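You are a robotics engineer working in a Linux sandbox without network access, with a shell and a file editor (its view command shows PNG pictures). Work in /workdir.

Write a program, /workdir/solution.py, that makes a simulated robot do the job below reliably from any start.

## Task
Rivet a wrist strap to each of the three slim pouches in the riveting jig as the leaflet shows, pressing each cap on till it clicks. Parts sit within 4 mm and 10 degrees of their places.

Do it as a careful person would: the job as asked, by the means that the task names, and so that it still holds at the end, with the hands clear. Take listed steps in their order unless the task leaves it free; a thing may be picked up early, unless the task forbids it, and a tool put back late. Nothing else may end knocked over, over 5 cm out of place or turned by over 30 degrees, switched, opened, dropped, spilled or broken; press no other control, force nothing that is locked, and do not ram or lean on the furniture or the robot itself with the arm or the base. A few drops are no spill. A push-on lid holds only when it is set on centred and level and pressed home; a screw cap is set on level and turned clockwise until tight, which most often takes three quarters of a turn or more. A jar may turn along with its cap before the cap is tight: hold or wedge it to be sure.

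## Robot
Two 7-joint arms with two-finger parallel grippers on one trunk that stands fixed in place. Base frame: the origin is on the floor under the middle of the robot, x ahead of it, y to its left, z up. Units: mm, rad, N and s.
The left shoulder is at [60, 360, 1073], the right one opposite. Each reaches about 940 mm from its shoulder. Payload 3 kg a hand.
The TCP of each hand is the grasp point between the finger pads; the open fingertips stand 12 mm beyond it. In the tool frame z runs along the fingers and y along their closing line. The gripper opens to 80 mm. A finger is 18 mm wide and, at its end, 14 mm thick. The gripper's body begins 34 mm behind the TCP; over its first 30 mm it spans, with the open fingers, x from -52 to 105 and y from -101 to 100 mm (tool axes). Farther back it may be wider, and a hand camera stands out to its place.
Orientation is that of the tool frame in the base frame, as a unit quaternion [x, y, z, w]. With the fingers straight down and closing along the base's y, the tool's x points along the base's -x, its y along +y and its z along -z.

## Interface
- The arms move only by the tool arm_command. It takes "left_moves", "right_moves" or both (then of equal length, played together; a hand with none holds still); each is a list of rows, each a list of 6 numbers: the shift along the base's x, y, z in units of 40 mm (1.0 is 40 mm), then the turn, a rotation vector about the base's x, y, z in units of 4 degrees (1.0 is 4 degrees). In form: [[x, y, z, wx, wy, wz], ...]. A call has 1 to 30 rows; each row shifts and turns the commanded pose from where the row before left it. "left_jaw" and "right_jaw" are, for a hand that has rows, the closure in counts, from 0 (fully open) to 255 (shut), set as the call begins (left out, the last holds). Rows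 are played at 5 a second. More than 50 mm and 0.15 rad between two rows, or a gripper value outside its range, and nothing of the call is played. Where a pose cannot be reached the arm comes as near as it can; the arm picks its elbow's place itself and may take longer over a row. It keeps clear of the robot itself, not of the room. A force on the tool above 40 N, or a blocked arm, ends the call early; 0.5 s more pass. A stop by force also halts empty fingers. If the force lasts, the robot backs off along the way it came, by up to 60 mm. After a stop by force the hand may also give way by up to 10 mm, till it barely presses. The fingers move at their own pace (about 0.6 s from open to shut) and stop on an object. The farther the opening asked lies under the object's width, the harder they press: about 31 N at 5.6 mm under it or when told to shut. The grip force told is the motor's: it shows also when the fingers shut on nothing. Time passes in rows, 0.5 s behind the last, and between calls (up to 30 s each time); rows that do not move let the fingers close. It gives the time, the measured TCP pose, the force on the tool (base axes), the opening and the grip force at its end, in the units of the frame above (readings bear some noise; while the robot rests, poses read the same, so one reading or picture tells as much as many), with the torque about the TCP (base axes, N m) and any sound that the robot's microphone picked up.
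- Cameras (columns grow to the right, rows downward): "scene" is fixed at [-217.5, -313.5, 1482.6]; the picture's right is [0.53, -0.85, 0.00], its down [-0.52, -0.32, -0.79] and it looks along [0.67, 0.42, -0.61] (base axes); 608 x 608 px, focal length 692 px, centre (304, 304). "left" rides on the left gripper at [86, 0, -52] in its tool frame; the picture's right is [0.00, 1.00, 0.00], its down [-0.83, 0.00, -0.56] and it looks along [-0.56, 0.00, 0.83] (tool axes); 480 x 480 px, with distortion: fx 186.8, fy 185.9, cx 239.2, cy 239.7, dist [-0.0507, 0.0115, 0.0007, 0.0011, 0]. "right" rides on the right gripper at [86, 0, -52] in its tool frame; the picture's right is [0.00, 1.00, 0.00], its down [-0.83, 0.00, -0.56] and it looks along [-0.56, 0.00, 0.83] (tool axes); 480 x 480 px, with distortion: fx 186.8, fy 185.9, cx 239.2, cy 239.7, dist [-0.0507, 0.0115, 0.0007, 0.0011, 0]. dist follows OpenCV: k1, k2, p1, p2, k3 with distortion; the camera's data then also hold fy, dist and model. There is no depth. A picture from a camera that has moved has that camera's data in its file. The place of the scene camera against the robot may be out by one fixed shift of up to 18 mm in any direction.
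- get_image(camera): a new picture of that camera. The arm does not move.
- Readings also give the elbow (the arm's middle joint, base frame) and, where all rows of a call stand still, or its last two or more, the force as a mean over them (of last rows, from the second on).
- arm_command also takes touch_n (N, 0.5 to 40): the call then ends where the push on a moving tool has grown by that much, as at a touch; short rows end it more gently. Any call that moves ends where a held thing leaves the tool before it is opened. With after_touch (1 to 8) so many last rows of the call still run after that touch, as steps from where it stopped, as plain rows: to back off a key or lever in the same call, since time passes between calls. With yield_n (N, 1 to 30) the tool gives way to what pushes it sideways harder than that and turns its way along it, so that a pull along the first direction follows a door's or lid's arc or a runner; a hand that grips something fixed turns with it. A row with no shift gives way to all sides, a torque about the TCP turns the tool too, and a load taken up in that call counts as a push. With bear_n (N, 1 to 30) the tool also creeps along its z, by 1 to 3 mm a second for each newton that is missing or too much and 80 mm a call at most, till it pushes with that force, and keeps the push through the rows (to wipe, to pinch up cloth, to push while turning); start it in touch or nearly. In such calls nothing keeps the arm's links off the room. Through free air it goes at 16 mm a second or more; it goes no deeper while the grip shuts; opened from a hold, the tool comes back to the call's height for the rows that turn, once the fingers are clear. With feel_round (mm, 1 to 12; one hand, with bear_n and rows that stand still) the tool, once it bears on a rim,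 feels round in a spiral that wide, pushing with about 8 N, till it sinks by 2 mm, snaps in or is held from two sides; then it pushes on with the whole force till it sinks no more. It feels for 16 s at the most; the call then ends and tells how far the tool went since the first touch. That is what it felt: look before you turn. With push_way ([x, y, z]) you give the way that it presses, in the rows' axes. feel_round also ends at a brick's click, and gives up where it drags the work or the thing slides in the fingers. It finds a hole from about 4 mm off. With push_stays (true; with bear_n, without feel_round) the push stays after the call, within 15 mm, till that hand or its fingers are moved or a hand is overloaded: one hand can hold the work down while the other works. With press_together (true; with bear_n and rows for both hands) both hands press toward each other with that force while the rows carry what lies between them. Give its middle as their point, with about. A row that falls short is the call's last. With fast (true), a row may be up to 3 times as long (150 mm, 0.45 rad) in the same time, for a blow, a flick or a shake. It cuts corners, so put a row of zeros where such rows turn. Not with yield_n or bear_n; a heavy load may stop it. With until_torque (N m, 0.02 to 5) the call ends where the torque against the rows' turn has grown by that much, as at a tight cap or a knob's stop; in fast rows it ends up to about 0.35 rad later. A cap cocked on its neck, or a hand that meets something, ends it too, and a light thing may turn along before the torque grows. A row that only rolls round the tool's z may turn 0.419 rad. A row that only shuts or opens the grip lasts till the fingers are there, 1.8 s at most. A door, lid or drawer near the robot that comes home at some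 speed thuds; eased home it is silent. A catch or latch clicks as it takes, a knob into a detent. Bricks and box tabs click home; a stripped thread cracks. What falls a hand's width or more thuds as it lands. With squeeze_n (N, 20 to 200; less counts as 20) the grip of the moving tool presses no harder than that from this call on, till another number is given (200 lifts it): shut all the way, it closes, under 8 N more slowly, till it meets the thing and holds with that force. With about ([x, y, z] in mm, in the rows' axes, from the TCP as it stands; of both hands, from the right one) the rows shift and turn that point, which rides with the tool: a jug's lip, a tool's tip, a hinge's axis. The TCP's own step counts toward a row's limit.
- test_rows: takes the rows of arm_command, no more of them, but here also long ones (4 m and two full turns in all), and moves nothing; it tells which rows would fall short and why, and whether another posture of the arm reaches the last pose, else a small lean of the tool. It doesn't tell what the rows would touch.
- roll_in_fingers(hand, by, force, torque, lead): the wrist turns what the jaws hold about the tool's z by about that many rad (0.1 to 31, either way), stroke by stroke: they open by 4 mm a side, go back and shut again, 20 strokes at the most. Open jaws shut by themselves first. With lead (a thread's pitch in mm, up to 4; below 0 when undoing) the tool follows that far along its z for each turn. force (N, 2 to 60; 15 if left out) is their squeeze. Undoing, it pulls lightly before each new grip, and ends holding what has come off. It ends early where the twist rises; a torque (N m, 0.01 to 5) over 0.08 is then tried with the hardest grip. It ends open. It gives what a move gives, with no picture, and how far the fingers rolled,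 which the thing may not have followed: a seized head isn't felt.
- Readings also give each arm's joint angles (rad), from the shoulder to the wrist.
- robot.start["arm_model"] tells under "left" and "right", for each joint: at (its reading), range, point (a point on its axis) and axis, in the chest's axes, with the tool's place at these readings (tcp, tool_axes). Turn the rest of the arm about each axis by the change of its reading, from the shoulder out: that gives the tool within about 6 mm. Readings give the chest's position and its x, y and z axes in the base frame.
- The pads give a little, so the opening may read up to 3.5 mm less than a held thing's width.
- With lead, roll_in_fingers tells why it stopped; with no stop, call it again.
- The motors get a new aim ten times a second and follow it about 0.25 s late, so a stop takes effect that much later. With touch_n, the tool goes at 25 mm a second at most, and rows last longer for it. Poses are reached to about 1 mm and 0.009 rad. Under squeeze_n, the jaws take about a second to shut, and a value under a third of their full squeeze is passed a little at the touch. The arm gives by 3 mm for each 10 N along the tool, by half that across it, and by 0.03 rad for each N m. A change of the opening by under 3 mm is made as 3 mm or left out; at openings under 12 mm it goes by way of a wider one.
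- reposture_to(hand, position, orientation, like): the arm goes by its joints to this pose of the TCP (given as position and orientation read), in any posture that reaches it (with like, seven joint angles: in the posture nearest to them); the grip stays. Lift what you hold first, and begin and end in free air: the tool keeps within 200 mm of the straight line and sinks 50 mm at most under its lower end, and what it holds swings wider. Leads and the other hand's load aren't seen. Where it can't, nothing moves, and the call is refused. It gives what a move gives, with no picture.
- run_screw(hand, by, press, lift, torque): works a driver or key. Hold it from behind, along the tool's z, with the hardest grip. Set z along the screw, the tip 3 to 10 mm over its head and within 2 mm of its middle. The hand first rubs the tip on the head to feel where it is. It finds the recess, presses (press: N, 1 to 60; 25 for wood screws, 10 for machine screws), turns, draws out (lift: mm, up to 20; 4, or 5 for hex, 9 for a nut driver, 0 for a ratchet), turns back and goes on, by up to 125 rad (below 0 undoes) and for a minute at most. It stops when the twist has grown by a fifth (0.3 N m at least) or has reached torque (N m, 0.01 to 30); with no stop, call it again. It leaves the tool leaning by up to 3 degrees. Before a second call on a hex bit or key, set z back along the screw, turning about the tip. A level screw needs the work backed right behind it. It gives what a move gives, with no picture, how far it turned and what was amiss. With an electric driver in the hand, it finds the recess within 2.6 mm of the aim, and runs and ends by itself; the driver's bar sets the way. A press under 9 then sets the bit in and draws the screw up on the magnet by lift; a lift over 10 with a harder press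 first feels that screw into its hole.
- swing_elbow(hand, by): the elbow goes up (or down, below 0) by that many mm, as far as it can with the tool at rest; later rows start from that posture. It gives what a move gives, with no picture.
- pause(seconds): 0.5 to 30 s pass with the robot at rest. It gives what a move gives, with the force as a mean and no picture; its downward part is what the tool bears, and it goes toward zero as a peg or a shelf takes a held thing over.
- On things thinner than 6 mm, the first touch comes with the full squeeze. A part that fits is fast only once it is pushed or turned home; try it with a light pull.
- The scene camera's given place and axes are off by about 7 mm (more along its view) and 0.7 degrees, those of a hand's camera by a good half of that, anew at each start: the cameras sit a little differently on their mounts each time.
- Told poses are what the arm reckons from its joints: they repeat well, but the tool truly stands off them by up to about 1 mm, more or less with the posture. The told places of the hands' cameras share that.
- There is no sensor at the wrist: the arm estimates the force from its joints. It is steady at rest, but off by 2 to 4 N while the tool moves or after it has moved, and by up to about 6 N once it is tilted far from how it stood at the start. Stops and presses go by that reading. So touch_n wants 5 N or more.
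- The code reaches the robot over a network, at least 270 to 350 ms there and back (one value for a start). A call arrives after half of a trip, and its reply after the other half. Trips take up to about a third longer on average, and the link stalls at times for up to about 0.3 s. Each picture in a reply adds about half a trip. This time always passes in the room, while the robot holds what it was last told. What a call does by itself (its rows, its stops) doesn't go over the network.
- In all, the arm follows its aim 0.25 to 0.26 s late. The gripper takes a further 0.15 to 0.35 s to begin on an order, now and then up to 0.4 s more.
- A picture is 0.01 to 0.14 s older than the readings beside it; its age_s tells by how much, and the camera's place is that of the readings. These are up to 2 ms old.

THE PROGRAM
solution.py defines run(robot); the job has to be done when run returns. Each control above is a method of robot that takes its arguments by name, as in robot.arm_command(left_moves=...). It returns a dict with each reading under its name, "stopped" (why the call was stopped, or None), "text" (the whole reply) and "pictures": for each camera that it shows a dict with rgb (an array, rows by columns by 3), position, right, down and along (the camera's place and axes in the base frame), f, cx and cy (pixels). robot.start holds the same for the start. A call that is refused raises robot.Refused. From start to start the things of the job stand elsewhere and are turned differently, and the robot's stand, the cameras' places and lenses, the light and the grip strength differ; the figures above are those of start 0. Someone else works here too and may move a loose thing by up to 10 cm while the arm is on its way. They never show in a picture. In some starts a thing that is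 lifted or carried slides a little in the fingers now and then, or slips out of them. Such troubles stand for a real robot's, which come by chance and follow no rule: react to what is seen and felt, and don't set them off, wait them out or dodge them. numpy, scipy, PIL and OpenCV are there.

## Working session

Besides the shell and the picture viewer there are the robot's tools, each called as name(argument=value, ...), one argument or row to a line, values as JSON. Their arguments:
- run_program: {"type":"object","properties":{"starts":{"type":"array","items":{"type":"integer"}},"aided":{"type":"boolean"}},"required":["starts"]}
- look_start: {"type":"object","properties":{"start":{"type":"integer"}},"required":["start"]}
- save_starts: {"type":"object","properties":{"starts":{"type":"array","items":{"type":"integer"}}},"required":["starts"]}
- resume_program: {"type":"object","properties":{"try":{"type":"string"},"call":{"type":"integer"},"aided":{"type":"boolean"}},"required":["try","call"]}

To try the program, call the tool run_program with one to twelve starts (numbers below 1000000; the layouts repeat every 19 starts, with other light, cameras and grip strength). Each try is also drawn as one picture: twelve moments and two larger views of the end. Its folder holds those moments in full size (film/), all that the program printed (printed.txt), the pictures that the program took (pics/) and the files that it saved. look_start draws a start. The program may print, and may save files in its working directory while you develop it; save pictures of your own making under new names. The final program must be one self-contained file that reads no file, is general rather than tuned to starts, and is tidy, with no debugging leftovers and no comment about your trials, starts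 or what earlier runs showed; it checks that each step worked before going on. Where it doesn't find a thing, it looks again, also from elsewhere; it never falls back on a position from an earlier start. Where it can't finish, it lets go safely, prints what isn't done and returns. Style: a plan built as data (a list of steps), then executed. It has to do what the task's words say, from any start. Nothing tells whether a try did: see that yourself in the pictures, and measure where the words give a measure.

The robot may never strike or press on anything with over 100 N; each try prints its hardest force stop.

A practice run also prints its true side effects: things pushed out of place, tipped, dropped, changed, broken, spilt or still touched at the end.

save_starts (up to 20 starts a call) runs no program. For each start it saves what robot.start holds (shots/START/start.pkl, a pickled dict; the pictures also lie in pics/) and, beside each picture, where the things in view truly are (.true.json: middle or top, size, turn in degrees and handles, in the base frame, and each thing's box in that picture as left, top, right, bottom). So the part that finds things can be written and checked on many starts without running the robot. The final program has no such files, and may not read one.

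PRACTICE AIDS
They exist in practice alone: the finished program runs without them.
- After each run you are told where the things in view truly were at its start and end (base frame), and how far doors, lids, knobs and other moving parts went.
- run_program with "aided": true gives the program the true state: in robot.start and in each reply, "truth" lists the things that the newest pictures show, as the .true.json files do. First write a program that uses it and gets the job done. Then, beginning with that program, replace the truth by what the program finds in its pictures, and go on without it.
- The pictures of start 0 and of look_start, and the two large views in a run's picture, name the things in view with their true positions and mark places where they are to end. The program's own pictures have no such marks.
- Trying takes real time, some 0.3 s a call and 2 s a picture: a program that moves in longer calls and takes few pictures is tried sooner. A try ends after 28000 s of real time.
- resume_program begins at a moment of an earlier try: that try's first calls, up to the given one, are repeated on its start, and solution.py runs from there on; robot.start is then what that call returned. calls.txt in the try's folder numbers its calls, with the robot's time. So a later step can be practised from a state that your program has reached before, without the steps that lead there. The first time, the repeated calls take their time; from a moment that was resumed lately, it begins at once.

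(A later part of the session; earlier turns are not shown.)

run_program(
  starts=[40,42,53,45],
  aided=true,
)

```text
start 40: the program ran to its end; ended at 244 s after 116 calls; force stops 0; side effects: none; picture: runs/020_start40/film.png
truly, at the start (base frame, mm): rivet post middle [442.0, -161.0, 744.0], turned -148.0 degrees; slim pouch middle [590.0, 348.0, 751.0], turned -162.0 degrees; short strap tab middle [353.0, -239.0, 763.0], turned -165.0 degrees; rivet post middle [594.0, -278.0, 747.0], turned 172.0 degrees; slim pouch middle [368.0, 344.0, 751.0], turned -6.0 degrees; short strap tab middle [366.0, -287.0, 763.0], turned -165.0 degrees; rivet post middle [326.0, -212.0, 756.0], turned -74.0 degrees; slim pouch middle [431.0, 510.0, 751.0], turned 172.0 degrees; short strap tab middle [380.0, -335.0, 763.0], turned -165.0 degrees; rivet cap middle [467.0, -207.0, 763.0], turned -75.0 degrees; rivet cap middle [481.0, -256.0, 763.0], turned -75.0 degrees; rivet cap middle [494.0, -304.0, 763.0], turned -75.0 degrees; strap leaflet middle [635.0, 65.0, 888.0], turned -90.0 degrees; rivet board middle [421.0, -272.0, 751.0], turned -75.0 degrees; riveting jig middle [465.0, 65.0, 754.0], turned -90.0 degrees; short wrist strap middle [293.0, -359.0, 751.0]
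truly, at the end (base frame, mm): rivet post middle [442.0, -161.0, 744.0], turned -148.0 degrees; slim pouch middle [590.0, 348.0, 751.0], turned -162.0 degrees; short strap tab middle [353.0, -239.0, 763.0], turned -165.0 degrees; rivet post middle [420.0, 65.0, 764.0], turned 171.0 degrees; slim pouch middle [483.0, 170.0, 761.0], turned 180.0 degrees; short strap tab middle [366.0, -287.0, 763.0], turned -165.0 degrees; rivet post middle [420.0, 160.0, 764.0], turned -14.0 degrees; slim pouch middle [483.0, 75.0, 761.0], turned 180.0 degrees; short strap tab middle [380.0, -335.0, 763.0], turned -165.0 degrees; rivet cap middle [467.0, -207.0, 763.0], turned -75.0 degrees; rivet cap middle [481.0, -256.0, 763.0], turned -75.0 degrees; rivet cap middle [494.0, -304.0, 763.0], turned -75.0 degrees; short wrist strap middle [293.0, -359.0, 751.0]; short wrist strap middle [280.0, -311.0, 751.0]; rivet board middle [421.0, -272.0, 751.0], turned -75.0 degrees; short wrist strap middle [267.0, -263.0, 750.0]
[75] set a post into the right anvil: no post can be got at
[75] set a post into the right anvil: no post can be got at
[75] set a post into the right anvil: no post can be got at
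[75] set a post into the right anvil: no post can be got at
[75] set a post into the right anvil: no post can be got at
[75] set a post into the right anvil: no post can be got at
[105] lay a strap tab over the left post: the left arm did not arrive (out of reach)
[106] lay a strap tab over the left post: the left arm did not arrive (out of reach)
[107] lay a strap tab over the left post: the left arm did not arrive (out of reach)
[108] lay a strap tab over the left post: the left arm did not arrive (out of reach)
[109] lay a strap tab over the left post: the left arm did not arrive (out of reach)
[110] lay a strap tab over the left post: the left arm did not arrive (out of reach)
[111] lay a strap tab over the middle post: the left arm did not arrive (out of reach)
[112] lay a strap tab over the middle post: the left arm did not arrive (out of reach)
[113] lay a strap tab over the middle post: the left arm did not arrive (out of reach)
[114] lay a strap tab over the middle post: the left arm did not arrive (out of reach)
[115] lay a strap tab over the middle post: the left arm did not arrive (out of reach)
[116] lay a strap tab over the middle post: the left arm did not arrive (out of reach)
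[117] Not done: set a post into the right anvil; lay a pouch over the right post; lay a strap tab over the left post; lay a strap tab over the middle post; lay a strap tab over the right post; set a cap on the left post; press the left cap till it clicks; set a cap on the middle post; press the middle cap till it clicks; set a cap on the right post; press the right cap till it clicks
calls 117 pictures 32 sim 243.5 real 210

start 42: the program ran to its end; ended at 490 s after 260 calls; force stops 0; side effects: none; picture: runs/020_start42/film.png
truly, at the start (base frame, mm): rivet post middle [381.0, -365.0, 747.0], turned 15.0 degrees; slim pouch middle [427.0, 288.0, 751.0], turned 172.0 degrees; short strap tab middle [375.0, -200.0, 763.0], turned -175.0 degrees; rivet post middle [443.0, -122.0, 747.0], turned -104.0 degrees; slim pouch middle [589.0, 402.0, 751.0], turned 171.0 degrees; short strap tab middle [379.0, -250.0, 763.0], turned -175.0 degrees; rivet post middle [543.0, -179.0, 744.0], turned 109.0 degrees; slim pouch middle [354.0, 504.0, 751.0], turned 176.0 degrees; short strap tab middle [384.0, -300.0, 763.0], turned -175.0 degrees; rivet cap middle [493.0, -189.0, 763.0], turned -85.0 degrees; rivet cap middle [497.0, -239.0, 763.0], turned -85.0 degrees; rivet cap middle [502.0, -289.0, 763.0], turned -85.0 degrees; strap leaflet middle [635.0, 65.0, 888.0], turned -90.0 degrees; short wrist strap middle [295.0, -308.0, 751.0]; rivet board middle [435.0, -245.0, 751.0], turned -85.0 degrees; riveting jig middle [465.0, 65.0, 754.0], turned -90.0 degrees
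truly, at the end (base frame, mm): rivet post middle [420.0, 65.0, 764.0], turned 14.0 degrees; slim pouch middle [482.0, 171.0, 761.0], turned 179.0 degrees; short strap tab middle [397.0, 161.0, 765.0], turned -180.0 degrees; rivet post middle [420.0, 160.0, 764.0], turned -104.0 degrees; slim pouch middle [482.0, 75.0, 761.0], turned 179.0 degrees; short strap tab middle [397.0, 65.0, 765.0], turned -179.0 degrees; rivet post middle [543.0, -179.0, 744.0], turned 109.0 degrees; slim pouch middle [354.0, 504.0, 751.0], turned 176.0 degrees; short strap tab middle [384.0, -300.0, 763.0], turned -175.0 degrees; rivet cap middle [420.0, 160.0, 770.0], turned -83.0 degrees; rivet cap middle [420.0, 65.0, 770.0], turned -85.0 degrees; rivet cap middle [502.0, -289.0, 763.0], turned -85.0 degrees; short wrist strap middle [295.0, -308.0, 751.0]; rivet board middle [435.0, -245.0, 751.0], turned -85.0 degrees
[75] set a post into the right anvil: no post can be got at
[75] set a post into the right anvil: no post can be got at
[75] set a post into the right anvil: no post can be got at
[75] set a post into the right anvil: no post can be got at
[75] set a post into the right anvil: no post can be got at
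[75] set a post into the right anvil: no post can be got at
[125] lay a pouch over the middle post: the pouch does not go over its post
[167] lay a pouch over the middle post: the pouch does not go over its post
[261] Not done: set a post into the right anvil; lay a pouch over the right post; lay a strap tab over the right post; set a cap on the right post; press the right cap till it clicks
calls 261 pictures 55 sim 489.9 real 470

start 53: the program ran to its end; ended at 414 s after 207 calls; force stops 1, the hardest at 40 N; side effects: none; picture: runs/020_start53/film.png
truly, at the start (base frame, mm): rivet post middle [415.0, -9.0, 749.0], turned 69.0 degrees; slim pouch middle [352.0, 403.0, 751.0], turned 10.0 degrees; short strap tab middle [370.0, -44.0, 763.0], turned 168.0 degrees; rivet post middle [556.0, -151.0, 747.0], turned -87.0 degrees; slim pouch middle [571.0, 466.0, 751.0], turned -10.0 degrees; short strap tab middle [359.0, -93.0, 763.0], turned 168.0 degrees; rivet post middle [605.0, -122.0, 747.0], turned -2.0 degrees; slim pouch middle [537.0, 564.0, 751.0], turned -177.0 degrees; short strap tab middle [348.0, -142.0, 763.0], turned 168.0 degrees; rivet cap middle [485.0, -69.0, 763.0], turned -102.0 degrees; rivet cap middle [475.0, -118.0, 763.0], turned -102.0 degrees; rivet cap middle [464.0, -167.0, 763.0], turned -102.0 degrees; strap leaflet middle [634.0, 165.0, 888.0], turned -90.0 degrees; rivet board middle [414.0, -105.0, 751.0], turned -102.0 degrees; riveting jig middle [465.0, 165.0, 754.0], turned -90.0 degrees; short wrist strap middle [261.0, -123.0, 750.0]
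truly, at the end (base frame, mm): slim pouch middle [482.0, 270.0, 761.0], turned 180.0 degrees; short strap tab middle [398.0, 259.0, 765.0], turned -180.0 degrees; rivet post middle [420.0, 165.0, 764.0], turned -96.0 degrees; slim pouch middle [571.0, 466.0, 751.0], turned -10.0 degrees; short strap tab middle [398.0, 164.0, 765.0], turned -180.0 degrees; slim pouch middle [482.0, 176.0, 761.0], turned -179.0 degrees; short strap tab middle [348.0, -142.0, 763.0], turned 168.0 degrees; rivet cap middle [420.0, 260.0, 770.0], turned -102.0 degrees; rivet cap middle [464.0, -167.0, 763.0], turned -102.0 degrees; short wrist strap middle [308.0, 259.0, 752.0]
[87] set a post into the right anvil: no post can be got at
[87] set a post into the right anvil: no post can be got at
[87] set a post into the right anvil: no post can be got at
[87] set a post into the right anvil: no post can be got at
[87] set a post into the right anvil: no post can be got at
[87] set a post into the right anvil: no post can be got at
[208] Not done: set a post into the right anvil; lay a pouch over the right post; lay a strap tab over the right post; set a cap on the right post; press the right cap till it clicks
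calls 208 pictures 47 sim 413.9 real 393

start 45: the program ran to its end; ended at 969 s after 555 calls; force stops 0; side effects: none; picture: runs/020_start45/film.png
truly, at the start (base frame, mm): rivet post middle [592.0, -141.0, 747.0], turned 173.0 degrees; slim pouch middle [504.0, 277.0, 751.0], turned -175.0 degrees; short strap tab middle [491.0, -219.0, 763.0], turned 178.0 degrees; rivet post middle [533.0, -121.0, 747.0], turned 120.0 degrees; slim pouch middle [427.0, 499.0, 751.0], turned 111.0 degrees; short strap tab middle [489.0, -269.0, 763.0], turned 178.0 degrees; rivet post middle [572.0, -245.0, 756.0], turned -145.0 degrees; slim pouch middle [640.0, 518.0, 751.0], turned 151.0 degrees; short strap tab middle [487.0, -319.0, 763.0], turned 178.0 degrees; rivet cap middle [609.0, -223.0, 763.0], turned -92.0 degrees; rivet cap middle [607.0, -273.0, 763.0], turned -92.0 degrees; rivet cap middle [606.0, -323.0, 763.0], turned -92.0 degrees; strap leaflet middle [685.0, 65.0, 888.0], turned -90.0 degrees; riveting jig middle [515.0, 65.0, 754.0], turned -90.0 degrees; rivet board middle [545.0, -271.0, 751.0], turned -92.0 degrees; short wrist strap middle [398.0, -316.0, 751.0]
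truly, at the end (base frame, mm): rivet post middle [470.0, -30.0, 764.0], turned 131.0 degrees; slim pouch middle [533.0, 75.0, 761.0], turned 179.0 degrees; short strap tab middle [447.0, 65.0, 765.0], turned -180.0 degrees; rivet post middle [470.0, 160.0, 764.0], turned 121.0 degrees; slim pouch middle [427.0, 499.0, 751.0], turned 111.0 degrees; short strap tab middle [448.0, -30.0, 765.0], turned 180.0 degrees; rivet post middle [470.0, 65.0, 764.0], turned -135.0 degrees; slim pouch middle [533.0, -20.0, 761.0], turned 179.0 degrees; short strap tab middle [487.0, -318.0, 763.0], turned 178.0 degrees; rivet cap middle [470.0, 65.0, 770.0], turned -92.0 degrees; rivet cap middle [470.0, -30.0, 770.0], turned -92.0 degrees; rivet cap middle [606.0, -322.0, 763.0], turned -92.0 degrees; short wrist strap middle [398.0, -316.0, 751.0]; rivet board middle [545.0, -270.0, 751.0], turned -92.0 degrees
[126] lay a pouch over the left post: the pouch does not go over its post
[177] lay a pouch over the left post: the pouch does not go over its post
[218] lay a pouch over the left post: the pouch does not go over its post
[259] lay a pouch over the left post: the pouch does not go over its post
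[301] lay a pouch over the left post: the pouch does not go over its post
[343] lay a pouch over the left post: the pouch does not go over its post
[395] lay a pouch over the middle post: the pouch does not go over its post
[452] lay a pouch over the right post: the pouch does not go over its post
[556] Not done: lay a pouch over the left post; lay a strap tab over the left post; set a cap on the left post; press the left cap till it clicks
calls 556 pictures 99 sim 968.9 real 931
```

```bash
cd /workdir; grep -v '^  #' runs/020_start45/notes.txt | sed -n '/lay a pouch over the left/,$p' | head -60 | cut -c1-200; grep -n "#11[0-9] \|#12[0-9] " runs/020_start45/notes.txt | cut -c1-150
```

```text
== lay a pouch over the left post (call 92)
grip pouch [443.13 260.95 739.94] left Grip(pose=array([496.83, 277.13, 754.94,   5.51,   0.  ]), opening=68, width=46.5, grade=0)
  fit68 pouch_shape pics [94] at [443.09 260.88 739.94] yaw 6.1 lean 0.0 moved [-0.04 -0.07  0.  ] support 0.62
  fit69 post_shape pics [100] at [469.75 160.75 756.74] yaw 0.0 lean 0.0 moved [ 0.39 -0.21 -0.  ] support 0.67
  fit70 <lambda> pics [100] at [486.99 162.46 778.29] yaw -0.4 lean 1.1 moved [-0.05  1.65 -0.68] support 0.59
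height pouch 10.7 off [ 0.01 -0.52]
height pouch 10.6 off [0.13 0.12]
  fit71 post_shape pics [109] at [470.05 160.75 756.74] yaw 0.0 lean 0.0 moved [ 0.69 -0.2  -0.  ] support 0.72
  fit72 <lambda> pics [109] at [487.69 160.03 778.  ] yaw 0.7 lean 1.2 moved [ 0.8  -0.72 -1.55] support 0.74
height pouch 9.2 off [ 0.22 -0.55]
height pouch 9.1 off [-0.71  0.19]
  fit73 post_shape pics [118] at [469.49 161.35 756.74] yaw -0.0 lean 0.0 moved [0.14 0.4  0.  ] support 0.56
  fit74 <lambda> pics [118] at [487.9  160.48 779.38] yaw -0.4 lean 0.3 moved [ 0.32 -0.05  0.08] support 0.81
height pouch 9.0 off [ 0.15 -0.5 ]
height pouch 9.1 off [ 0.15 -0.6 ]
[126] lay a pouch over the left post: the pouch does not go over its post
== lay a pouch over the left post (call 126)
  fit75 pouch_shape pics [134] at [452.33 265.27 739.94] yaw -0.3 lean 0.0 moved [ 0.16 -0.66  0.  ] support 0.56
  fit76 pouch_shape pics [134] at [576.97 286.3  739.94] yaw 179.2 lean 0.0 moved [-0.97 -0.5   0.  ] support 0.49
  fit77 flap_shape pics [134] at [452.32 265.3  739.94] yaw -0.3 lean 0.0 moved [-0.01  0.03  0.  ] support 0.39
  fit78 flap_shape pics [134] at [576.87 286.45 739.94] yaw 179.6 lean 0.0 moved [-0.1   0.15  0.  ] support 0.38
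examined pouch [515.06 276.36 739.94] -> [452.32 265.3  739.94] 0 0 0.3894690906948877
  fit79 pouch_shape pics [144] at [451.05 265.46 739.94] yaw -0.5 lean 0.0 moved [ 1.03 -1.98  0.  ] support 0.67
  fit80 pouch_shape pics [144] at [577.11 285.72 739.94] yaw 178.8 lean 0.0 moved [0.79 0.88 0.  ] support 0.48
  fit81 flap_shape pics [144] at [451.05 265.49 739.94] yaw -0.5 lean 0.0 moved [0.   0.02 0.  ] support 0.78
  fit82 flap_shape pics [144] at [576.92 285.58 739.94] yaw 179.4 lean 0.0 moved [-0.19 -0.14 -0.  ] support 0.41
examined pouch [513.17 276.14 739.94] -> [451.05 265.49 739.94] -1 0 0.7777777777777778
grip pouch [451.05 265.49 739.94] left Grip(pose=array([506.15, 275.95, 754.94,  -0.51,   0.  ]), opening=68, width=46.5, grade=0)
  fit83 pouch_shape pics [146] at [450.91 265.22 739.94] yaw -1.0 lean 0.0 moved [-0.14 -0.27  0.  ] support 0.68
  fit84 post_shape pics [151] at [469.65 160.66 756.74] yaw 0.0 lean 0.0 moved [ 0.29 -0.3  -0.  ] support 0.84
  fit85 <lambda> pics [151] at [487.77 161.48 777.79] yaw 0.4 lean 0.4 moved [ 1.34  0.28 -0.69] support 0.62
height pouch 10.5 off [ 0.39 -0.56]
height pouch 10.7 off [-0.21 -0.16]
  fit86 post_shape pics [160] at [469.51 160.76 756.74] yaw 0.0 lean 0.0 moved [ 0.15 -0.19 -0.  ] support 0.72
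  fit87 <lambda> pics [160] at [486.58 160.9  779.38] yaw -0.3 lean 0.8 moved [-0.24  0.17  0.21] support 0.65
height pouch 10.1 off [-0.04 -0.66]
height pouch 10.5 off [-0.47  0.63]
  fit88 post_shape pics [169] at [469.39 161.07 756.74] yaw -0.0 lean 0.0 moved [0.03 0.12 0.  ] support 0.60
  fit89 <lambda> pics [169] at [487.53 161.63 778.24] yaw 0.0 lean 0.9 moved [ 1.09 -0.54 -1.48] support 0.80
height pouch 9.1 off [0.79 0.12]
height pouch 9.3 off [-1.29  0.35]
[177] lay a pouch over the left post: the pouch does not go over its post
== lay a pouch over the left post (call 177)
  fit90 pouch_shape pics [185] at [450.86 265.72 739.94] yaw 0.1 lean 0.0 moved [-1.26  0.62  0.  ] support 0.57
  fit91 pouch_shape pics [185] at [576.36 287.48 739.94] yaw 179.6 lean 0.0 moved [-1.11 -0.86  0.  ] support 0.51
  fit92 flap_shape pics [185] at [450.86 265.71 739.94] yaw 0.1 lean 0.0 moved [ 0.   -0.01  0.  ] support 0.50
  fit93 flap_shape pics [185] at [576.27 287.47 739.94] yaw -179.9 lean 0.0 moved [-0.09 -0.02  0.  ] support 0.41
examined pouch [514.8  276.72 739.94] -> [450.86 265.71 739.94] 0 0 0.5
grip pouch [450.86 265.71 739.94] left Grip(pose=array([505.85, 276.72, 754.94,   0.06,   0.  ]), opening=68, width=46.5, grade=0)
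  fit94 pouch_shape pics [187] at [450.58 265.58 739.94] yaw -0.6 lean 0.0 moved [-0.28 -0.13  0.  ] support 0.67
  fit95 post_shape pics [192] at [470.01 160.83 756.74] yaw -0.0 lean 0.0 moved [ 0.66 -0.12  0.  ] support 0.68
  fit96 <lambda> pics [192] at [486.96 161.47 777.93] yaw 0.9 lean 0.8 moved [ 1.01  0.08 -1.7 ] support 0.71
height pouch 9.5 off [-0.26  0.09]
height pouch 9.5 off [-1.    0.86]
  fit97 post_shape pics [201] at [470.01 160.99 756.74] yaw -0.0 lean 0.0 moved [0.66 0.04 0.  ] support 0.63
  fit98 <lambda> pics [201] at [488.02 161.67 778.93] yaw -0.2 lean 1.2 moved [ 0.84 -0.26 -0.55] support 0.82
height pouch 8.9 off [ 0.7  -0.38]
height pouch 9.0 off [ 0.38 -0.4 ]
  fit99 post_shape pics [210] at [469.35 161.27 756.74] yaw -0.0 lean 0.0 moved [-0.    0.32  0.  ] support 0.60
  fit100 <lambda> pics [210] at [486.19 161.81 779.47] yaw -0.3 lean 1.1 moved [ 0.09  0.06 -0.02] support 0.79
175:  #110 t=205.2 l [523.6, 170.2, 787.8] F [1.9, 0.1, -0.2] w 45.2   
176:  #111 t=206.2 l [523.8, 169.9, 785.1] F [0.7, 0.4, -0.5] w 45.2   
177:  #112 t=209.3 l [524.0, 170.1, 775.7] F [0.9, 0.4, 1.5] w 45.2 {'touch_n': 5} stopped in row 11 (left hand): the force on the tool changed by as 
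179:  #113 t=210.3 l [524.0, 169.8, 779.5] F [0.6, 0.6, -1.0] w 45.2   
180:  #114 t=211.4 l [523.2, 170.5, 784.8] F [1.1, 1.6, -2.1] w 45.2   
181:  #115 t=214.3 l [523.2, 170.3, 775.5] F [-0.9, 0.6, 1.8] w 45.2 {'touch_n': 5} stopped in row 11 (left hand): the force on the tool changed by as
183:  #116 t=215.4 l [523.0, 170.6, 779.0] F [-1.4, 1.0, 1.4] w 45.2   
184:  #117 t=217.3 l [541.4, 170.3, 796.2] F [-1.7, 1.8, -0.3] w 45.2 {'touch_n': 10}  
187:  #119 t=219.3 l [522.1, 171.9, 788.3] F [2.3, 0.3, -0.2] w 45.2   
188:  #120 t=220.4 l [523.1, 171.1, 784.7] F [0.7, 0.4, -0.3] w 45.2   
189:  #121 t=223.5 l [523.1, 171.1, 775.6] F [0.1, 1.1, 1.4] w 45.2 {'touch_n': 5} stopped in row 11 (left hand): the force on the tool changed by as 
191:  #122 t=224.5 l [522.7, 171.3, 778.6] F [0.7, 0.5, -1.2] w 45.2   
192:  #123 t=225.8 l [523.1, 171.1, 785.3] F [0.6, 1.5, -1.6] w 45.2   
193:  #124 t=228.7 l [523.1, 171.0, 775.7] F [0.5, 0.1, 2.4] w 45.2 {'touch_n': 5} stopped in row 10 (left hand): the force on the tool changed by as 
195:  #125 t=229.8 l [522.7, 171.3, 779.5] F [0.3, 0.9, -0.3] w 45.2   
198:  #126 t=231.6 l [522.7, 171.1, 796.8] F [0.8, 0.1, -1.1] w 45.2   
199:  #127 t=233.8 l [506.1, 275.8, 797.3] F [2.0, -2.7, -0.5] w 45.2   
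200:  #128 t=234.9 l [505.5, 275.8, 781.4] F [-0.9, 0.9, 1.3] w 45.2   
201:  #129 t=239.9 l [506.0, 275.7, 754.8] F [0.3, 0.2, 0.6] w 45.2 {'touch_n': 6} stopped in row 21 (left hand): the force on the tool changed by as 
```

```bash
cd /workdir; grep -h "examined\|^grip" runs/020_start4[02]/notes.txt runs/020_start53/notes.txt | grep post | cut -c1-220; grep "#10[3-6] " runs/020_start40/notes.txt | cut -c1-400; grep -B6 -A3 "above 40\|over 40\|40 N" runs/020_start53/notes.txt | cut -c1-250
```

```text
examined post [ 600.27 -142.35  740.4 ] -> [ 600.27 -142.35  740.4 ] 0 0 0
examined post [ 442.8  -160.62  740.4 ] -> [ 443.99 -167.68  746.58] -75 109 0.6236209771693493
grip post [ 326.13 -211.79  749.4 ] left Grip(pose=array([ 328.63, -216.12,  765.4 ,  -60.  ,    0.  ]), opening=20, width=3.4, grade=0)
grip post [ 594.27 -278.34  740.4 ] right Grip(pose=array([ 599.27, -278.34,  756.4 ,   -0.  ,    0.  ]), opening=20, width=3.4, grade=0)
examined post [ 378.97 -365.58  740.35] -> [ 380.92 -366.01  740.35] 0 0 0.6630097492254695
examined post [ 599.97 -142.59  740.35] -> [ 602.25 -143.03  745.58] -81 54 0.6686617541694203
grip post [ 443.51 -122.51  740.35] right Grip(pose=array([ 448.51, -122.51,  756.35,    0.  ,    0.  ]), opening=20, width=3.4, grade=0)
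grip post [ 380.92 -366.01  740.35] right Grip(pose=array([ 385.92, -366.01,  756.35,    0.  ,    0.  ]), opening=20, width=3.4, grade=0)
examined post [597.56 -41.95 739.97] -> [593.32 -49.13 744.04] 80 47 0.6607705998031406
grip post [ 604.64 -121.62  739.97] right Grip(pose=array([ 599.34, -124.68,  756.49,   30.  ,   -5.  ]), opening=20, width=3.4, grade=1)
examined post [ 523.66 -202.51  739.97] -> [ 523.77 -201.55  739.97] 0 0 0.8072483051321431
grip post [ 523.77 -201.55  739.97] left Grip(pose=array([ 528.77, -201.55,  755.97,   -0.  ,    0.  ]), opening=20, width=3.4, grade=0)
grip post [ 555.29 -151.35  739.97] right Grip(pose=array([ 560.22, -150.48,  755.97,   10.  ,    0.  ]), opening=20, width=3.4, grade=0)
  #104 t=226.1 l [414.1, -109.2, 793.4] F [-0.4, -0.4, -0.5] w 31.5 {'left_jaw': 153}  
  #105 t=227.3 l [414.0, -109.2, 793.5] F [-0.3, -0.1, -0.3] w 31.5 {'left_jaw': 153}  
  #106 t=228.4 l [414.0, -109.2, 793.4] F [-0.2, 0.0, -0.5] w 31.5 {'left_jaw': 153}  
press touch 47.80686449627319
  #200 t=402.1 l [420.4, 165.1, 787.1] F [-0.2, 0.5, 4.7] w 0.0   
  #201 t=403.4 l [420.4, 165.4, 786.7] F [-0.3, -0.2, 7.5] w 0.0   
  #202 t=404.6 l [420.1, 165.2, 786.5] F [1.1, 0.4, 10.3] w 0.0   
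  #203 t=405.9 l [420.9, 164.7, 786.2] F [-0.3, 0.8, 15.7] w 0.0   
  #204 t=407.3 l [421.2, 164.3, 786.1] F [0.0, 1.0, 19.2] w 0.0   
  #205 t=408.6 l [420.6, 164.6, 785.7] F [0.9, 0.8, 0.8] w 9.0  stopped in row 2 (left hand): the force on the tool passed its limit at 40 N (the readings are from after the stop); the commanded pose is now the mea {'heard': 'snap'}
pressed True 9.0 [0.9 0.8 0.8]
  #206 t=410.2 l [421.2, 164.8, 810.6] F [0.2, 1.7, -0.6] w 0.0   
== clear the hands (call 207)
```

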